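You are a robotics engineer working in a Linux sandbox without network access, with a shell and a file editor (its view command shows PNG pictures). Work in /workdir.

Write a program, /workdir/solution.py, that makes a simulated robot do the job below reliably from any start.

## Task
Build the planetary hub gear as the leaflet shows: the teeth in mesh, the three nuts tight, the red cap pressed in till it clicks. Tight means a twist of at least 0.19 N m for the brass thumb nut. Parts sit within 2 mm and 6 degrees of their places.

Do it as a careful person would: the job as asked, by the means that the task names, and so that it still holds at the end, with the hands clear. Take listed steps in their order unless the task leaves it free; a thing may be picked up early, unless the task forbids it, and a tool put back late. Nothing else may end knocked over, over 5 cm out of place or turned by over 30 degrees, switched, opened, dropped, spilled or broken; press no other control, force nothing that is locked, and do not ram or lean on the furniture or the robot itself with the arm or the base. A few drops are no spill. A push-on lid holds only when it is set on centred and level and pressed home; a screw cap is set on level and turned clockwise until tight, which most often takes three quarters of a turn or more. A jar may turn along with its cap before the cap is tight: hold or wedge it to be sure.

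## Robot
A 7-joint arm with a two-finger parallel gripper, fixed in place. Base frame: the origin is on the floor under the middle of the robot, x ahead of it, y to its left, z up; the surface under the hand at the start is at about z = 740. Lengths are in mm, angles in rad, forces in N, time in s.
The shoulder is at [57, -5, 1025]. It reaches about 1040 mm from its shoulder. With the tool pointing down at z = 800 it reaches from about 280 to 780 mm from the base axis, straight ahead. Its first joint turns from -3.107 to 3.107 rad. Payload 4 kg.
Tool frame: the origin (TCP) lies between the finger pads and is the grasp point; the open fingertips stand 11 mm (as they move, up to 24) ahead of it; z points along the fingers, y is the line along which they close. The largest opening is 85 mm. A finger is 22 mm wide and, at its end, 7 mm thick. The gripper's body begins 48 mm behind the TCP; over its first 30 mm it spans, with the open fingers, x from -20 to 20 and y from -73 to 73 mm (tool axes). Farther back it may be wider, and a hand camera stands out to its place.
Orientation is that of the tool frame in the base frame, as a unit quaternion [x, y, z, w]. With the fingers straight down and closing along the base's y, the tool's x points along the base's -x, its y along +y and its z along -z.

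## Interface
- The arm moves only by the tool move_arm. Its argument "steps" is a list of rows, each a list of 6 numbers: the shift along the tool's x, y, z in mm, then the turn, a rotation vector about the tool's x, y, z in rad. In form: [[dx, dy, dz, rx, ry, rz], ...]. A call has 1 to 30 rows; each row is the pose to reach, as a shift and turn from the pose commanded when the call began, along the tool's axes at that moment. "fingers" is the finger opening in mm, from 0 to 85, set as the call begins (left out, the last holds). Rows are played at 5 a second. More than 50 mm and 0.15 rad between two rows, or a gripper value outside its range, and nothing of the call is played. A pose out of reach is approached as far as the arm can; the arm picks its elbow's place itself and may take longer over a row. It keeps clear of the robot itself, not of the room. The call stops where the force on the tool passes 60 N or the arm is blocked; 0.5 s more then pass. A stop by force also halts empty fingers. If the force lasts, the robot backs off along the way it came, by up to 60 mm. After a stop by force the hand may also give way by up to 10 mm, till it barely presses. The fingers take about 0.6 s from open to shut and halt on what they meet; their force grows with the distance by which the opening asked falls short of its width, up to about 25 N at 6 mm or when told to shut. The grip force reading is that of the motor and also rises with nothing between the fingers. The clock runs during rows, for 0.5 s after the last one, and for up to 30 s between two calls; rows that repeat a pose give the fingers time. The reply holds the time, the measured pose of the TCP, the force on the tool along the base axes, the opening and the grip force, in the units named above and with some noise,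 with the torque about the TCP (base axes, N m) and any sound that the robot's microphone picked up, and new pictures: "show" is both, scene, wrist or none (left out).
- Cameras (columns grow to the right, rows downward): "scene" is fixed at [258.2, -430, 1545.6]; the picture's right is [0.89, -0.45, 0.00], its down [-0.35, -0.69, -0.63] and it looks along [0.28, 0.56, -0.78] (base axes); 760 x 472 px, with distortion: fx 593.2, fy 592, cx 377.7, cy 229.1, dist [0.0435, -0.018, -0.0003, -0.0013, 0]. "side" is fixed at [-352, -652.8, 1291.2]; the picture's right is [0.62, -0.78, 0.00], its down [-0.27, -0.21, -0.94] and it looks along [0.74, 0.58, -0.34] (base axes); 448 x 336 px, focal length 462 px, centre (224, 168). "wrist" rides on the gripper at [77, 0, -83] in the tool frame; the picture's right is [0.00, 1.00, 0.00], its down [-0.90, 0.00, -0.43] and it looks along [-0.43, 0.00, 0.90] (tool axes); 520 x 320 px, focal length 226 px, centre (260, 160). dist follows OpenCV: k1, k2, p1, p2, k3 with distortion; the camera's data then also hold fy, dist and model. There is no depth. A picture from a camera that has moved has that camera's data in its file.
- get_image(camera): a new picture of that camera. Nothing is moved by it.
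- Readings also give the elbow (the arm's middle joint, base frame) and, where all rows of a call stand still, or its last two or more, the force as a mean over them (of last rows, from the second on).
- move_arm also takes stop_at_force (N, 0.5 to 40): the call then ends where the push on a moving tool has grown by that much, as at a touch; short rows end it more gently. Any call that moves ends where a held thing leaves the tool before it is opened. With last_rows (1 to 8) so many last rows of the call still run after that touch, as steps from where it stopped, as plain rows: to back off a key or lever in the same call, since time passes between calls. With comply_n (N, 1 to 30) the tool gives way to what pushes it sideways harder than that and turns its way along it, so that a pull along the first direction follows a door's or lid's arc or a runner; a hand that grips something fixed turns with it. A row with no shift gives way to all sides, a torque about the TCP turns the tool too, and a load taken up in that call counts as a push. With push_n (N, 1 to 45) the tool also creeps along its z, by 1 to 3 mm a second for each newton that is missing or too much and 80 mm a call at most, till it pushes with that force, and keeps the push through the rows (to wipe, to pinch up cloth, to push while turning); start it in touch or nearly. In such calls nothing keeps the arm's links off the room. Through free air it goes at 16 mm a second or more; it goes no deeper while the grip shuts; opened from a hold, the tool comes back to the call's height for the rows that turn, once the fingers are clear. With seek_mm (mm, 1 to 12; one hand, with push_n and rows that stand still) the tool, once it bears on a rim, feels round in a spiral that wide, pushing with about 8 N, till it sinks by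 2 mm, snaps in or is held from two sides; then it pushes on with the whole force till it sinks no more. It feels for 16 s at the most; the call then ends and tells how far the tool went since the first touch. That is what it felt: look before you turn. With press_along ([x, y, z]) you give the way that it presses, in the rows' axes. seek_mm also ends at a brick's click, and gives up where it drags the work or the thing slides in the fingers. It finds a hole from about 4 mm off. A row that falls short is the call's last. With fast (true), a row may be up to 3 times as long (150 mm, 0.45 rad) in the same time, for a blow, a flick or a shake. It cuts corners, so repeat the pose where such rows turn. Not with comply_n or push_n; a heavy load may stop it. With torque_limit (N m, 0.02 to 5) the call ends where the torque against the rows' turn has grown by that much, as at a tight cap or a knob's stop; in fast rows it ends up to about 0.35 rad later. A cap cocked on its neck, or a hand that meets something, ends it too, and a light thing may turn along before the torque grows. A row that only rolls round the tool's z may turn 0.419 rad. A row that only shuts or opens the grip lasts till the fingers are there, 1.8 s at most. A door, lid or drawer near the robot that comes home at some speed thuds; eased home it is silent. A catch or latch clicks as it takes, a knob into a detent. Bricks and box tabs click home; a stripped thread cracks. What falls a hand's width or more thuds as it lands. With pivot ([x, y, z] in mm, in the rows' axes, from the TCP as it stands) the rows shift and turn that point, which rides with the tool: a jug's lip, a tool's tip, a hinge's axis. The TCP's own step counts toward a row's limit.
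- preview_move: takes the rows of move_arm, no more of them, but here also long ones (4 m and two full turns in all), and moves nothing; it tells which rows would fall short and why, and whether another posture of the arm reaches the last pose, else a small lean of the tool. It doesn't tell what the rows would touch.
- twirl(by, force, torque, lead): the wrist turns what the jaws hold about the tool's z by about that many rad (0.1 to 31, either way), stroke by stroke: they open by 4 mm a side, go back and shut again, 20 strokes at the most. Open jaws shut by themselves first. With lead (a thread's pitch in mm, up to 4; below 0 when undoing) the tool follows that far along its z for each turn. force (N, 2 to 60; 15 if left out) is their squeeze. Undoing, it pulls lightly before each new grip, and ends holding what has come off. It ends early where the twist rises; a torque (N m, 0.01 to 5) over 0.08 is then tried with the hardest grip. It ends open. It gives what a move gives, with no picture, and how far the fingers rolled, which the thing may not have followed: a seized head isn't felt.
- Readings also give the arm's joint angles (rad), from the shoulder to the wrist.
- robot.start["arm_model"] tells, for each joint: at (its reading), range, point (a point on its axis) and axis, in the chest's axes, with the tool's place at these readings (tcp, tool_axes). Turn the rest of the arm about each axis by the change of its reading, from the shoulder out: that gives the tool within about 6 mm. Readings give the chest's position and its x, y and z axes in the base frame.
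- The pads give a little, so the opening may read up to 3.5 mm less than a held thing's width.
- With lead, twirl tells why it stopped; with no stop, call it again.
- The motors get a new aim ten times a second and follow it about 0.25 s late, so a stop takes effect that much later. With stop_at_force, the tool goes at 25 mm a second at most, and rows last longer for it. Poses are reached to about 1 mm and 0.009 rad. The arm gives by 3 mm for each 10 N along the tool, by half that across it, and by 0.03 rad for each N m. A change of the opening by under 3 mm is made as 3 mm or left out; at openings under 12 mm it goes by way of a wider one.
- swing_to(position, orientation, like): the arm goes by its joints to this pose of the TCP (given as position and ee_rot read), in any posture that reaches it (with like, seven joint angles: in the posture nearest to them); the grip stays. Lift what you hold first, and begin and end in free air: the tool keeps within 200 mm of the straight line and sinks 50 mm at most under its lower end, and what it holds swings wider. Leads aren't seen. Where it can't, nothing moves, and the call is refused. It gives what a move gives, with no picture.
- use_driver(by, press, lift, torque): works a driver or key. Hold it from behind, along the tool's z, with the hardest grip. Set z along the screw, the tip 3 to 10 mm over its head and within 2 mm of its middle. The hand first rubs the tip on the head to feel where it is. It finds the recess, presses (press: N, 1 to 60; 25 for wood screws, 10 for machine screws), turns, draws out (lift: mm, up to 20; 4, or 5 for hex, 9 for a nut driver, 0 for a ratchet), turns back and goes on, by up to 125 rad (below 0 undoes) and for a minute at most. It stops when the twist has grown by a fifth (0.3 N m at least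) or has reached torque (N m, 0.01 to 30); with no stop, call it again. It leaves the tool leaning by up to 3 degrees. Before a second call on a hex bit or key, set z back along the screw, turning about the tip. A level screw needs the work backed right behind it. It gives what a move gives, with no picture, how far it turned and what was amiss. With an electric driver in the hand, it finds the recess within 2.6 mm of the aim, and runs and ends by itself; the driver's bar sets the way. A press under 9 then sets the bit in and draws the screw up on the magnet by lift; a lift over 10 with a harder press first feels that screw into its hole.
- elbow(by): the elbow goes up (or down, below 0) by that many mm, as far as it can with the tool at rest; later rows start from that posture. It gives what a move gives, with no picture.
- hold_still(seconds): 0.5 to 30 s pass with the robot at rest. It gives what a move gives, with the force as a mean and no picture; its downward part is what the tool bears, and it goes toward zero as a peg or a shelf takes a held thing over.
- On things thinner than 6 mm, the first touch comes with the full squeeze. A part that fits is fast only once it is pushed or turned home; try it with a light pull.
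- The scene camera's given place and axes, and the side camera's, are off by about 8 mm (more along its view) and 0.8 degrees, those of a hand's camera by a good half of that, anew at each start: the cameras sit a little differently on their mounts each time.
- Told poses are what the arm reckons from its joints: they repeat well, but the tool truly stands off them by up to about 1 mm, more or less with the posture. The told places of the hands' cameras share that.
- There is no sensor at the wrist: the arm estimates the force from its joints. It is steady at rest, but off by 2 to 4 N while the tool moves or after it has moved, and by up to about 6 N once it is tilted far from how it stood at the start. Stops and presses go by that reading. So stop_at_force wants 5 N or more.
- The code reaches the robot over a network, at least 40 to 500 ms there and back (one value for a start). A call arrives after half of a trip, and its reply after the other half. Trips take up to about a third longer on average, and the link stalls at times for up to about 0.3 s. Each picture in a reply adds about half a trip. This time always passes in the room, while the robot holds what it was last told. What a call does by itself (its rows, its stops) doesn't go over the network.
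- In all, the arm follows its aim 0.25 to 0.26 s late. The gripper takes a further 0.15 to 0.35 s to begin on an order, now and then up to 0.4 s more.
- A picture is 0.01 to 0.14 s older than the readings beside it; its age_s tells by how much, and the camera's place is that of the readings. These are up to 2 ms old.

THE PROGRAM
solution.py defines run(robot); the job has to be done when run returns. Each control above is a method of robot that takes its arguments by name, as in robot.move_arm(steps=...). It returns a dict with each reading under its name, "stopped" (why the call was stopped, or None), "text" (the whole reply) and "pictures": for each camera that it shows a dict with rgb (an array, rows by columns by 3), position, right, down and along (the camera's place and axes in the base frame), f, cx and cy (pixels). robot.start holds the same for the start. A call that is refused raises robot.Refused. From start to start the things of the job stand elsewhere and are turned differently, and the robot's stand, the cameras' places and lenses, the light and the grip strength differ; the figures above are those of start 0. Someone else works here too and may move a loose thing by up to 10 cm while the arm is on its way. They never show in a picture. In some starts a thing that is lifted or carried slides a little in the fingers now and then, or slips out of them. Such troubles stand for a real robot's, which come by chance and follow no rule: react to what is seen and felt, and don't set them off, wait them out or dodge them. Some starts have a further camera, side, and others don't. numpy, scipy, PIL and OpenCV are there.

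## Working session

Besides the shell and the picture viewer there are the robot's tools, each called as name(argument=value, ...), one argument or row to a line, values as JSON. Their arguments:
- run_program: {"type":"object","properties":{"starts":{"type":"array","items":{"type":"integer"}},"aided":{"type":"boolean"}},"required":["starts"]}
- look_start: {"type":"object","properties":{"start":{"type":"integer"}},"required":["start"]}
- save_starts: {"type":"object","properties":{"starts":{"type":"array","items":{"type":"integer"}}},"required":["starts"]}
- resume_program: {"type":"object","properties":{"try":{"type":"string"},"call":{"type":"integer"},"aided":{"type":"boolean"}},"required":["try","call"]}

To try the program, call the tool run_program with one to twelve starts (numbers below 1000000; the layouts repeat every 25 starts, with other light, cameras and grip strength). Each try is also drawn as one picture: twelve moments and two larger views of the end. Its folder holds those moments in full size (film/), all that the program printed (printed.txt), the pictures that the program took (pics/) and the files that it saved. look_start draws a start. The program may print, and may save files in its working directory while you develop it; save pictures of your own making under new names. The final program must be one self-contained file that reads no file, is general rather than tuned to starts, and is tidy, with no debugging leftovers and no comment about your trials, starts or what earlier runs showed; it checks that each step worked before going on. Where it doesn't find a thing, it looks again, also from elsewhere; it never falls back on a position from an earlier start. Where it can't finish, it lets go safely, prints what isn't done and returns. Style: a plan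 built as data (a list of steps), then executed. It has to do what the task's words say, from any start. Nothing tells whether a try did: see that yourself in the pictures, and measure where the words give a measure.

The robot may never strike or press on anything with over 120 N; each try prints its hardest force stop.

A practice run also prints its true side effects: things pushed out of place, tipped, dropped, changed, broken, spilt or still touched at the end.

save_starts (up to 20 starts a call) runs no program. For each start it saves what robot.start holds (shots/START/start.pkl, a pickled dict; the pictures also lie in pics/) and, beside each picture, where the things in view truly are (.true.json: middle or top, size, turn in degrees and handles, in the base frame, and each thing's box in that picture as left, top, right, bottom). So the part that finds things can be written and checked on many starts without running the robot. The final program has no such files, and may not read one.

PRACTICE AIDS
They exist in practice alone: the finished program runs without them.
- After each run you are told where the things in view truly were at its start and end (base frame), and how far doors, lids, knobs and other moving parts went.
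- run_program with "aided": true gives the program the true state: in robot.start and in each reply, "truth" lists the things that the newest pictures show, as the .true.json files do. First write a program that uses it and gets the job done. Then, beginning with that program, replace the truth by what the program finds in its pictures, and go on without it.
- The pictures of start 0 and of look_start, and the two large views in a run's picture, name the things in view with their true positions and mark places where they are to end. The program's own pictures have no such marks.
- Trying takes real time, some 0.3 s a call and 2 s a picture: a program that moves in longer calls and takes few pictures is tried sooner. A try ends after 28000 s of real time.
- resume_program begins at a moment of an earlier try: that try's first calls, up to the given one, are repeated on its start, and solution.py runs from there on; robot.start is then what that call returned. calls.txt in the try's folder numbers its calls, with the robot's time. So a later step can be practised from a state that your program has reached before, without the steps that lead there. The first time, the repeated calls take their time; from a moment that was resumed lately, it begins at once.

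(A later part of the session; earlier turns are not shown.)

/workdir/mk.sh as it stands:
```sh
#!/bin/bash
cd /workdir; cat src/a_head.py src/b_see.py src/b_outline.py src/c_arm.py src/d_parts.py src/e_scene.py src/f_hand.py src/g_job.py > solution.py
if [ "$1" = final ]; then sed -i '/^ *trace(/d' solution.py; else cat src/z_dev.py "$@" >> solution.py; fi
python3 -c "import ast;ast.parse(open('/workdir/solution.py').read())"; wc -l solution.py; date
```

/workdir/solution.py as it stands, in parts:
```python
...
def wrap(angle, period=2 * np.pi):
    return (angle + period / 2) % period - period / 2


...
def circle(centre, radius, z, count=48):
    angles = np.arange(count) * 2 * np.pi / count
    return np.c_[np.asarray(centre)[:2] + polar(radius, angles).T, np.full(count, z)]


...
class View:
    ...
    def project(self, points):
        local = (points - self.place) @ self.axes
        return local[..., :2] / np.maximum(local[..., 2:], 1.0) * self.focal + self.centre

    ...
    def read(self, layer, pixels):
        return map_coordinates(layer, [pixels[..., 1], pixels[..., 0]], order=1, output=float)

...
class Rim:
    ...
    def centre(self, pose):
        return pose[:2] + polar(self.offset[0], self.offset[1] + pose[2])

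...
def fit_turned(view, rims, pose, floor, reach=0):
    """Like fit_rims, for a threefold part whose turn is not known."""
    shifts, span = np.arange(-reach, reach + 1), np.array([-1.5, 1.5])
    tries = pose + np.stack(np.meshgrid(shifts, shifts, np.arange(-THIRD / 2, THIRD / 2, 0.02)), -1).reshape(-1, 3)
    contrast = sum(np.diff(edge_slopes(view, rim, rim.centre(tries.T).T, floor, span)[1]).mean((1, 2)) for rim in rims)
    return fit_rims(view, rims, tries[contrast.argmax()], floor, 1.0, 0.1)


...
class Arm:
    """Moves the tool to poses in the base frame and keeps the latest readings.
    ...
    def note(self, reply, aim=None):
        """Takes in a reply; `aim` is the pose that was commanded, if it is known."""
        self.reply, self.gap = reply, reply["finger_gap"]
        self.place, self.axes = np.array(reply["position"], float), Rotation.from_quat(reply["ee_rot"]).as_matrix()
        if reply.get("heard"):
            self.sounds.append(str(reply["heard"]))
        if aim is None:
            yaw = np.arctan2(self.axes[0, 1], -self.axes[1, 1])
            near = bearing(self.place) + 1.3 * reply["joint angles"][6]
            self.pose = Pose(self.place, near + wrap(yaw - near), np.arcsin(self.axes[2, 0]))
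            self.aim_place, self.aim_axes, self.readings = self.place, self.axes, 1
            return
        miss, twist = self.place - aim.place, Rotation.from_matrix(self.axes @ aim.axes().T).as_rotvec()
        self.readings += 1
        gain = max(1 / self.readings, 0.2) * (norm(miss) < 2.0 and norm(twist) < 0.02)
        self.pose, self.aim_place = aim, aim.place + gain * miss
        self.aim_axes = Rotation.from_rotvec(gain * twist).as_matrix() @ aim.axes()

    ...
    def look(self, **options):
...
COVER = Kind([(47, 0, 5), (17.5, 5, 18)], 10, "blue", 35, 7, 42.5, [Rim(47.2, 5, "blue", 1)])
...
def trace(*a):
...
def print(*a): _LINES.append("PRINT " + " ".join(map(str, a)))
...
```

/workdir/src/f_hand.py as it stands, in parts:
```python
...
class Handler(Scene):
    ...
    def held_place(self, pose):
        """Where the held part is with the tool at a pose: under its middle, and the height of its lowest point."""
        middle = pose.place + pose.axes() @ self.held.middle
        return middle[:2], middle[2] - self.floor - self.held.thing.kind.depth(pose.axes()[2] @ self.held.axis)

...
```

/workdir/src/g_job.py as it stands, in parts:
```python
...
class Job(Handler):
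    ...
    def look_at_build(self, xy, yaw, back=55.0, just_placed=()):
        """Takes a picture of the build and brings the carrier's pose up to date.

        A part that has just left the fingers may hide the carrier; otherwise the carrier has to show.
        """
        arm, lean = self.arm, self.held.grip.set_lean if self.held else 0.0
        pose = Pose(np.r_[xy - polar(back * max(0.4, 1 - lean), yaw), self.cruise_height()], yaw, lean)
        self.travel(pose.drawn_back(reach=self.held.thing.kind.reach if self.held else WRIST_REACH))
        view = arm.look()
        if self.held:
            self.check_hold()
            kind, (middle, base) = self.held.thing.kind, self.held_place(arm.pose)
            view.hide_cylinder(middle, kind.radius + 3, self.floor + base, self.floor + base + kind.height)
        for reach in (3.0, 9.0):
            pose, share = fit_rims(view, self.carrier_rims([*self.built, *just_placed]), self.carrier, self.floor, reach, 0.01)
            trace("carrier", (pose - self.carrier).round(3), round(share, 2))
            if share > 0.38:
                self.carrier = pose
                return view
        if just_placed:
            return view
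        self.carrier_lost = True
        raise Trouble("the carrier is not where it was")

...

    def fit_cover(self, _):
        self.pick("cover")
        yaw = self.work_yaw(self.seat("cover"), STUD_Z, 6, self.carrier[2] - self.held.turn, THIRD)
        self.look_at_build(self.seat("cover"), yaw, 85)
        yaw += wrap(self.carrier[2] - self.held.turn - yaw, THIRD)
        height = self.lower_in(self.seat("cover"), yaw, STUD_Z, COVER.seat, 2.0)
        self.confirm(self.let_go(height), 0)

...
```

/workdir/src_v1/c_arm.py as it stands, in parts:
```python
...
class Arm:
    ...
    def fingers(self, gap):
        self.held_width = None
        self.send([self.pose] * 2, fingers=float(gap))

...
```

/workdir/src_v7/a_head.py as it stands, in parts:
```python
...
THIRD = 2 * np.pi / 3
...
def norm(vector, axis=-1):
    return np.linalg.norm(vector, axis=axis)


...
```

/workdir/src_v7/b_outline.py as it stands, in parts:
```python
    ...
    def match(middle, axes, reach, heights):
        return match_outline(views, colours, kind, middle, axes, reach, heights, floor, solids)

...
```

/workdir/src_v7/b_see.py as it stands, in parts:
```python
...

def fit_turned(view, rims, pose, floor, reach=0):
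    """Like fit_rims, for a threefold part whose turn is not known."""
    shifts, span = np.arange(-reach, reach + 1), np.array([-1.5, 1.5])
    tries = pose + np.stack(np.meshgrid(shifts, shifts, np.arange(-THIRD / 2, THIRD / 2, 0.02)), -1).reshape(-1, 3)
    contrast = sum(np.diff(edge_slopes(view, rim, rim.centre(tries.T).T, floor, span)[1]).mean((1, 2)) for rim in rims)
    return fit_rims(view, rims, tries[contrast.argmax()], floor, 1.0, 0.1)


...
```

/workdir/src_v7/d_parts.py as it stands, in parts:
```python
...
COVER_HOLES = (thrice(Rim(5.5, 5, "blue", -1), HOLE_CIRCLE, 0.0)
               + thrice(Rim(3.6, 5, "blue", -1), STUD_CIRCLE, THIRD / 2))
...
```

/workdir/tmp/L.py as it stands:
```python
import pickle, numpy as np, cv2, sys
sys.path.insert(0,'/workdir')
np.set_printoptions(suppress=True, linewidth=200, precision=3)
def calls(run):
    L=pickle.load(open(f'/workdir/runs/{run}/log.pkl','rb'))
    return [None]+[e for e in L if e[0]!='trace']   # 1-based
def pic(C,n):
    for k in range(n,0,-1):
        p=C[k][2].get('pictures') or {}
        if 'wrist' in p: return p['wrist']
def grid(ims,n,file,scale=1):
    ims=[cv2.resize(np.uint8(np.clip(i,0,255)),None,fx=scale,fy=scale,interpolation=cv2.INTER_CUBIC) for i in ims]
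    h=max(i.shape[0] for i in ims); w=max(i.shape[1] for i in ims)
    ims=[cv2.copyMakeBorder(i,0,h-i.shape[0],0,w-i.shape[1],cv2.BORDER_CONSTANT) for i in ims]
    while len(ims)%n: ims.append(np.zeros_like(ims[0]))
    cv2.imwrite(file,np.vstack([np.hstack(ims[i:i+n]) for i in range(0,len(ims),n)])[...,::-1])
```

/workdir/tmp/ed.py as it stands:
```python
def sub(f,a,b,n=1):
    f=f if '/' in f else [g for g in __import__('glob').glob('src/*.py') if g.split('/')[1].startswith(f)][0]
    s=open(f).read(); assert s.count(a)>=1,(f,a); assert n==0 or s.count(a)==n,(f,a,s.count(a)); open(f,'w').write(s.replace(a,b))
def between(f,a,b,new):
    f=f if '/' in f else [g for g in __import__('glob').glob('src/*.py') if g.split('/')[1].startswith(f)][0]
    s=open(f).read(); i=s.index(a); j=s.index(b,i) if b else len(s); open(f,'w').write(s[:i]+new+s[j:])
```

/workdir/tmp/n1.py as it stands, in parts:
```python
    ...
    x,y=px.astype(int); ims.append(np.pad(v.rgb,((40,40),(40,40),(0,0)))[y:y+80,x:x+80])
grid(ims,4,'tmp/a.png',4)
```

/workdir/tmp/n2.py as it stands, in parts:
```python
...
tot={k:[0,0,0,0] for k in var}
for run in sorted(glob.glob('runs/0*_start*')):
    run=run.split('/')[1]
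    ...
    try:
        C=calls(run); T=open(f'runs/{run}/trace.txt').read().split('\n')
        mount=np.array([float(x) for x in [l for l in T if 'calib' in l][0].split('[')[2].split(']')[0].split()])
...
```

```bash
cd /workdir && cat > tmp/c4.py <<'E'
from L import *
import solution as S, glob, re
from scipy.spatial.transform import Rotation as R
rng=np.random.default_rng(0); ims=[]; errs=[]
for run in sorted(glob.glob('runs/0*_start*')):
    run=run.split('/')[1]
    if run[:3] not in sys.argv[1:]: continue
    T=open(f'runs/{run}/trace.txt').read().split('\n'); C=None
    mount=np.array([float(x) for x in [l for l in T if 'calib' in l][0].split('[')[2].split(']')[0].split()])
    for i,l in enumerate(T):
        if ' carrier [' in l and 'grip cover' in T[i-1]:
            C=C or calls(run); n=int(l[1:l.index(']')]); rep=C[n][2]
            t=[x for x in rep['truth'] if x['name'].endswith('cover')]
            if not t: continue
            t=t[0]
            class Rb:
                start=rep
                def move_arm(s,**k): return rep
            arm=S.Arm(Rb()); arm.mount=mount; v=arm.look()
            true=np.r_[t['centre'][:2],np.radians(t['yaw']-30)]; base=t['centre'][2]-9
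            out=[]
            for k in range(4):
                g=true+np.r_[rng.normal(0,0.4,2),[-0.07,0.07,0.12,0][k]]
                p,sh=S.fit_turned(v,S.COVER.rims+S.COVER_HOLES,g,base+rng.normal(0,0.5))
                out.append((*(p[:2]-true[:2]).round(1),round(np.degrees(S.wrap(p[2]-true[2],S.THIRD)),1),round(sh,2)))
            errs+=out
            print(run,n,'lean',round(arm.pose.lean,2),'gap',rep['finger_gap'],' '.join(f'{o[2]:.1f}/{o[3]:.2f}' for o in out),np.array(out[0][:2]))
            if len(ims)<6:
                im=v.rgb.copy(); im[v.open==0]*=0.6
                for r in S.COVER.rims+S.COVER_HOLES:
                    for px in v.project(S.circle(r.centre(p),r.radius,base+r.z,60)): cv2.circle(im,tuple(int(round(a)) for a in px),0,(255,255,0),-1)
                ims.append(im)
grid(ims,3,'tmp/a.png'); e=np.array(errs); print(e.mean(0),e.std(0))
E
PYTHONPATH=$PYTHONPATH:tmp python3 tmp/c4.py 024 027 028 2>&1 | tail -50; cat runs/02[678]*/trace.txt | grep "\] carrier \[" | awk '{print $NF}' | sort -n | awk '{b=int($1*20)/20; c[b]++} END{for(k in c) print k, c[k]}' | sort -n | tr '\n' ';'
```

```text
024_start100 302 lean -0.0 gap 34.8 -0.4/0.68 -0.4/0.70 -0.3/0.71 -0.3/0.71 [ 0. -0.]
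024_start101 318 lean 0.0 gap 35.2 0.1/0.85 0.2/0.84 0.1/0.82 0.2/0.80 [-0.4  0.4]
024_start103 409 lean -0.0 gap 34.8 -0.4/0.65 -0.4/0.69 -0.4/0.65 -0.4/0.67 [ 0.1 -0.7]
024_start104 342 lean 0.0 gap 35.5 0.5/0.58 0.8/0.54 -0.1/0.66 -1.0/0.50 [ 0.6 -0.3]
024_start105 318 lean -0.0 gap 34.9 0.4/0.73 0.4/0.70 0.3/0.72 0.5/0.71 [-0.1 -0.3]
024_start108 314 lean 0.0 gap 35.2 0.7/0.67 0.7/0.72 0.6/0.69 0.6/0.68 [0.8 0.2]
024_start109 381 lean 0.0 gap 35.5 -0.2/0.78 -0.1/0.82 -0.1/0.82 -0.1/0.81 [ 0.4 -0.2]
024_start112 348 lean 0.0 gap 35.6 -0.0/0.84 -0.0/0.82 -0.1/0.81 -0.1/0.83 [0.4 0.4]
024_start114 330 lean 0.0 gap 35.2 0.5/0.75 0.7/0.67 0.7/0.69 0.6/0.69 [-0.1  0.4]
024_start115 317 lean -0.0 gap 34.8 -0.1/0.71 -0.1/0.73 -0.2/0.70 -0.2/0.70 [-0.1 -0.5]
024_start115 335 lean -0.0 gap 34.8 -0.2/0.86 -0.2/0.86 -0.2/0.86 -0.2/0.86 [0.2 0.6]
024_start117 386 lean 0.0 gap 36.0 0.1/0.60 0.2/0.61 -0.1/0.63 0.1/0.62 [-0.1 -0.9]
024_start119 310 lean -0.0 gap 35.6 0.3/0.73 0.4/0.64 0.4/0.70 0.2/0.70 [ 0.1 -0.2]
027_start125 295 lean -0.0 gap 34.7 0.3/0.78 0.3/0.80 0.2/0.74 0.3/0.79 [-0.9 -0.9]
027_start126 330 lean -0.0 gap 34.8 -0.2/0.65 -0.2/0.66 0.1/0.72 -0.1/0.68 [ 0.7 -0.9]
027_start127 342 lean -0.0 gap 35.5 1.0/0.80 1.0/0.79 0.8/0.84 0.7/0.83 [0.1 0.2]
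027_start127 374 lean 0.0 gap 34.9 -0.1/0.86 -0.1/0.85 -0.1/0.86 -0.1/0.78 [-0.3 -0.1]
027_start127 394 lean -0.0 gap 34.9 0.8/0.80 0.8/0.75 0.7/0.82 0.8/0.78 [-0.1  0.5]
027_start128 305 lean -0.0 gap 35.1 0.4/0.83 0.4/0.74 0.3/0.84 0.3/0.84 [-0.8 -0.2]
027_start129 321 lean 0.0 gap 36.0 -0.2/0.82 -0.4/0.70 -0.1/0.79 -0.1/0.80 [-0.4 -0.1]
027_start130 304 lean -0.0 gap 34.8 0.1/0.63 -0.4/0.62 0.0/0.65 0.0/0.64 [0.7 0.7]
027_start131 294 lean -0.0 gap 35.7 0.3/0.67 0.2/0.68 0.3/0.69 0.3/0.70 [ 0.9 -1.2]
027_start132 419 lean 0.0 gap 34.8 -0.0/0.80 -0.0/0.79 -0.0/0.80 -0.1/0.82 [-0.  0.]
027_start133 296 lean 0.0 gap 35.2 0.4/0.76 0.5/0.75 0.2/0.78 0.4/0.76 [-0.5  0.7]
027_start134 327 lean -0.0 gap 35.6 -0.2/0.78 -0.6/0.59 -0.1/0.75 -0.0/0.68 [ 0.2 -0.2]
027_start135 317 lean -0.0 gap 35.8 0.8/0.79 0.8/0.81 0.8/0.81 0.7/0.80 [ 0.7 -0.3]
027_start136 343 lean -0.0 gap 35.5 0.4/0.65 0.4/0.66 0.4/0.65 0.4/0.65 [ 0.2 -0.2]
028_start137 407 lean 0.0 gap 35.2 0.3/0.73 0.4/0.76 0.4/0.74 0.4/0.76 [0.2 0.5]
028_start137 457 lean 0.0 gap 35.2 -0.2/0.70 -0.1/0.74 -0.1/0.72 -0.1/0.74 [0.8 0.7]
028_start137 487 lean 0.0 gap 34.8 0.1/0.75 0.1/0.73 0.2/0.74 0.3/0.72 [0.4 0.2]
028_start137 508 lean -0.0 gap 34.8 -0.1/0.70 -0.2/0.72 -0.1/0.71 -0.1/0.74 [0.4 0.2]
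028_start138 318 lean 0.0 gap 35.7 0.2/0.65 0.1/0.56 0.0/0.66 0.1/0.60 [-0.4 -0.9]
028_start139 313 lean 0.0 gap 34.8 -0.3/0.80 -0.3/0.81 -0.2/0.78 -0.3/0.80 [-0.2 -0.7]
028_start140 312 lean 0.0 gap 34.6 -0.3/0.78 -0.3/0.80 -0.4/0.83 -0.4/0.75 [-0.2 -0.3]
028_start141 343 lean -0.0 gap 34.8 -0.6/0.80 -1.2/0.64 -0.6/0.78 -0.6/0.80 [ 0.5 -1.2]
028_start142 307 lean -0.0 gap 36.0 0.5/0.70 0.4/0.73 0.5/0.72 0.5/0.74 [0.4 0.5]
028_start143 305 lean 0.0 gap 34.7 0.5/0.82 0.6/0.78 0.5/0.78 0.6/0.79 [-0.7  0.4]
028_start144 309 lean -0.0 gap 35.5 -0.5/0.77 -0.5/0.81 -0.5/0.85 -0.5/0.76 [-0.2 -0.6]
028_start150 296 lean -0.0 gap 34.8 0.4/0.83 0.5/0.79 0.3/0.80 0.5/0.82 [-1.1 -0.9]
028_start151 305 lean 0.0 gap 34.8 0.3/0.72 -59.7/0.51 0.0/0.75 59.4/0.50 [0.2 0.3]
028_start152 306 lean -0.0 gap 34.7 0.4/0.69 0.8/0.63 0.6/0.68 0.6/0.68 [-0.3 -0.1]
028_start153 312 lean 0.0 gap 35.6 -0.5/0.73 -0.5/0.73 -0.4/0.73 -0.4/0.71 [-0.   0.2]
[ 0.063 -0.086  0.107  0.736] [0.472 0.548 6.51  0.077]
0.25 1;0.3 3;0.35 3;0.45 1;0.55 1;0.6 1;0.65 3;0.7 19;0.75 54;0.8 92;0.85 196;0.9 236;0.95 205;1 65;
```

View /workdir/tmp/a.png

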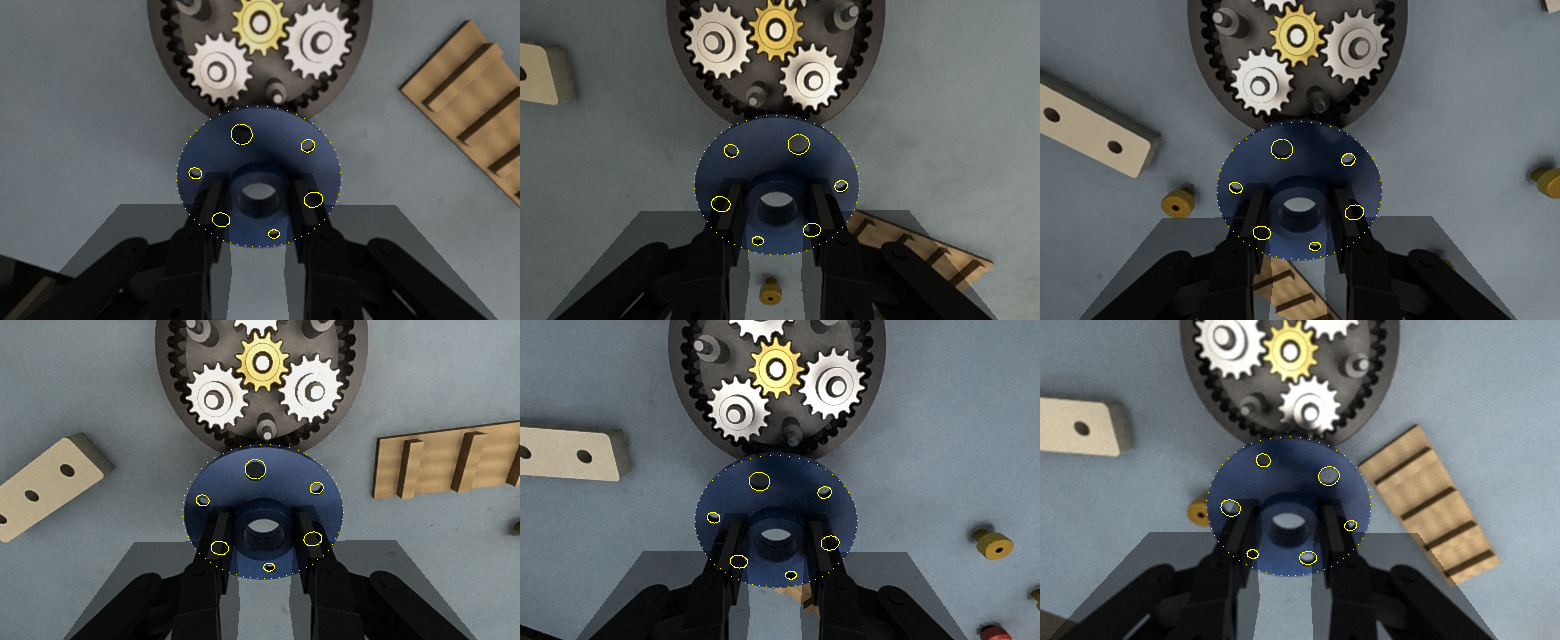

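```bash
cd /workdir && cat > tmp/e3.py <<'E'
from ed import *
sub('b_see','''def fit_turned(view, rims, pose, floor, reach=0):
    """Like fit_rims, for a threefold part whose turn is not known."""
''','''def fit_turned(view, rims, pose, floor, reach=0, swing=THIRD / 2):
    """Like fit_rims, for a threefold part whose turn may be off by up to `swing`."""
''')
sub('b_see','np.arange(-THIRD / 2, THIRD / 2, 0.02)','np.arange(-swing, swing, 0.02)')
sub('g_','''            if share > 0.38:
''','''            if share > (0.38 if norm((pose - self.carrier)[:2]) < 1.0 else 0.5):
''')
sub('g_','''    def fit_cover(self, _):
''','''    def cover_turn(self):
        """The held cover's turn from the hand's yaw. It is looked at anew, as it may swivel between the fingers."""
        yaw, (xy, base) = self.arm.pose.yaw, self.held_place(self.arm.pose)
        expected = np.r_[xy, yaw + self.held.turn]
        pose, share = fit_turned(self.arm.look(), COVER.rims + COVER_HOLES, expected, self.floor + base, swing=0.3)
        trace("coverturn", (pose - expected).round(3), round(share, 2))
        return pose[2] - yaw if share > 0.45 else self.held.turn

    def fit_cover(self, _):
''')
sub('g_','''        yaw += wrap(self.carrier[2] - self.held.turn - yaw, THIRD)
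''','''        yaw += wrap(self.carrier[2] - self.cover_turn() - yaw, THIRD)
''')
E
PYTHONPATH=$PYTHONPATH:tmp python3 tmp/e3.py && ./mk.sh && timeout 500 python3 tmp/mock.py 0 13 2>&1 | grep -i "cover\|CRASH" | head -5 | cut -c1-200; python3 - <<'E'
import glob,re,collections
c=collections.defaultdict(collections.Counter)
for f in sorted(glob.glob('/workdir/runs/02[478]_start*/trace.txt')):
    n=0;k=None
    for l in open(f):
        m=re.match(r'\[\d+\] lowered (\w+)',l)
        if m: n+=1;k=m[1]
        elif ' STEP ' in l and n: c[k][n]+=1;n=0
    if n: c[k][n]+=1
for k in c: print(k,dict(c[k]))
E
grep -B1 -A1 "\] carrier \[.* 0\.[45][0-9]*$" runs/02[678]*/trace.txt | cut -c1-140; sed -n 171,186p runs/028_start142/trace.txt | grep -v PRINT | cut -c1-170
```

```text
2003 solution.py
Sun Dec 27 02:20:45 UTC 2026
ring {1: 36, 2: 3}
pin {1: 97, 2: 11}
washer {1: 144}
planet {1: 102, 3: 1, 2: 4, 4: 1}
sun {1: 36}
cover {2: 4, 1: 32, 3: 1, 5: 3}
nut {1: 104, 2: 4}
cap {1: 30, 2: 5}
runs/027_start134/trace.txt-[207] lowered planet -0.66 [-0.04 -0.48] [0.2, -1.0, 1.1]
runs/027_start134/trace.txt:[211] carrier [ 2.688 -0.813 -0.01 ] 0.48
runs/027_start134/trace.txt-[211] seat planet 0 [-3.22  0.59] 0.77 0.88
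--
runs/028_start138/trace.txt-[277] lowered planet -0.38 [0.58 0.1 ] [-0.8, -1.4, 1.7]
runs/028_start138/trace.txt:[281] carrier [-0.356  0.363 -0.011] 0.56
runs/028_start138/trace.txt-[281] seat planet 2 [ 0.73 -0.1 ] 0.69 0.93
[430] TROUBLE a move ended early (stopped in row 9: the held thing left the tool; the commanded pose is now the measured one)
[432] STEP start nut 3 on its stud t 908.7 cpu 10.3
[438] LOCATE nut 0.37 [ 594. -124.] [ 550.4 -144.8   11. ] [ 0.23 -0.88  0.42] ([568.0, 167.0, 59.0], 0, -166.0)
[459] stock cap2.0@616,35 nut2.6@635,-201
[459] strays 0.10@465,-40 0.11@480,-85 0.09@530,-70 0.09@545,-115 0.62@635,-205
[461] measure nut [ 635.81 -202.44    0.  ] [ 1.2 -1. ] 0.8 1.0
[464] grip nut [ 0.01 -0.39 26.9 ] 13.2 33.0 [-0.7, -1.4, 0.0] 0.0 0.0 0.0
[465] TROUBLE the fingers missed the nut
[466] STEP start nut 3 on its stud t 960.0 cpu 12.9
[473] LOCATE nut 2.11 [ 636. -202.] [ 633.2 -202.3   11.5] [ 0.  0. -1.] ([568.0, 167.0, 59.0], 0, -166.0)
[476] grip nut [-0.29 -0.15 18.72] 24.8 32.8 [-1.4, 0.0, 1.9] -1.04 -0.52 1.05
[480] put down nut [ 590. -270.] -0.3 1.2 1.05 False
[489] LOCATE nut 1.91 [ 590. -270.] [ 590.  -270.    11.5] [0.72 0.69 0.  ] ([568.0, 167.0, 59.0], 0, -166.0)
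[492] grip nut [-5.45 -0.3  20.97] 24.5 32.7 [-0.9, -1.8, 1.8] 1.24 -0.52 1.05
```

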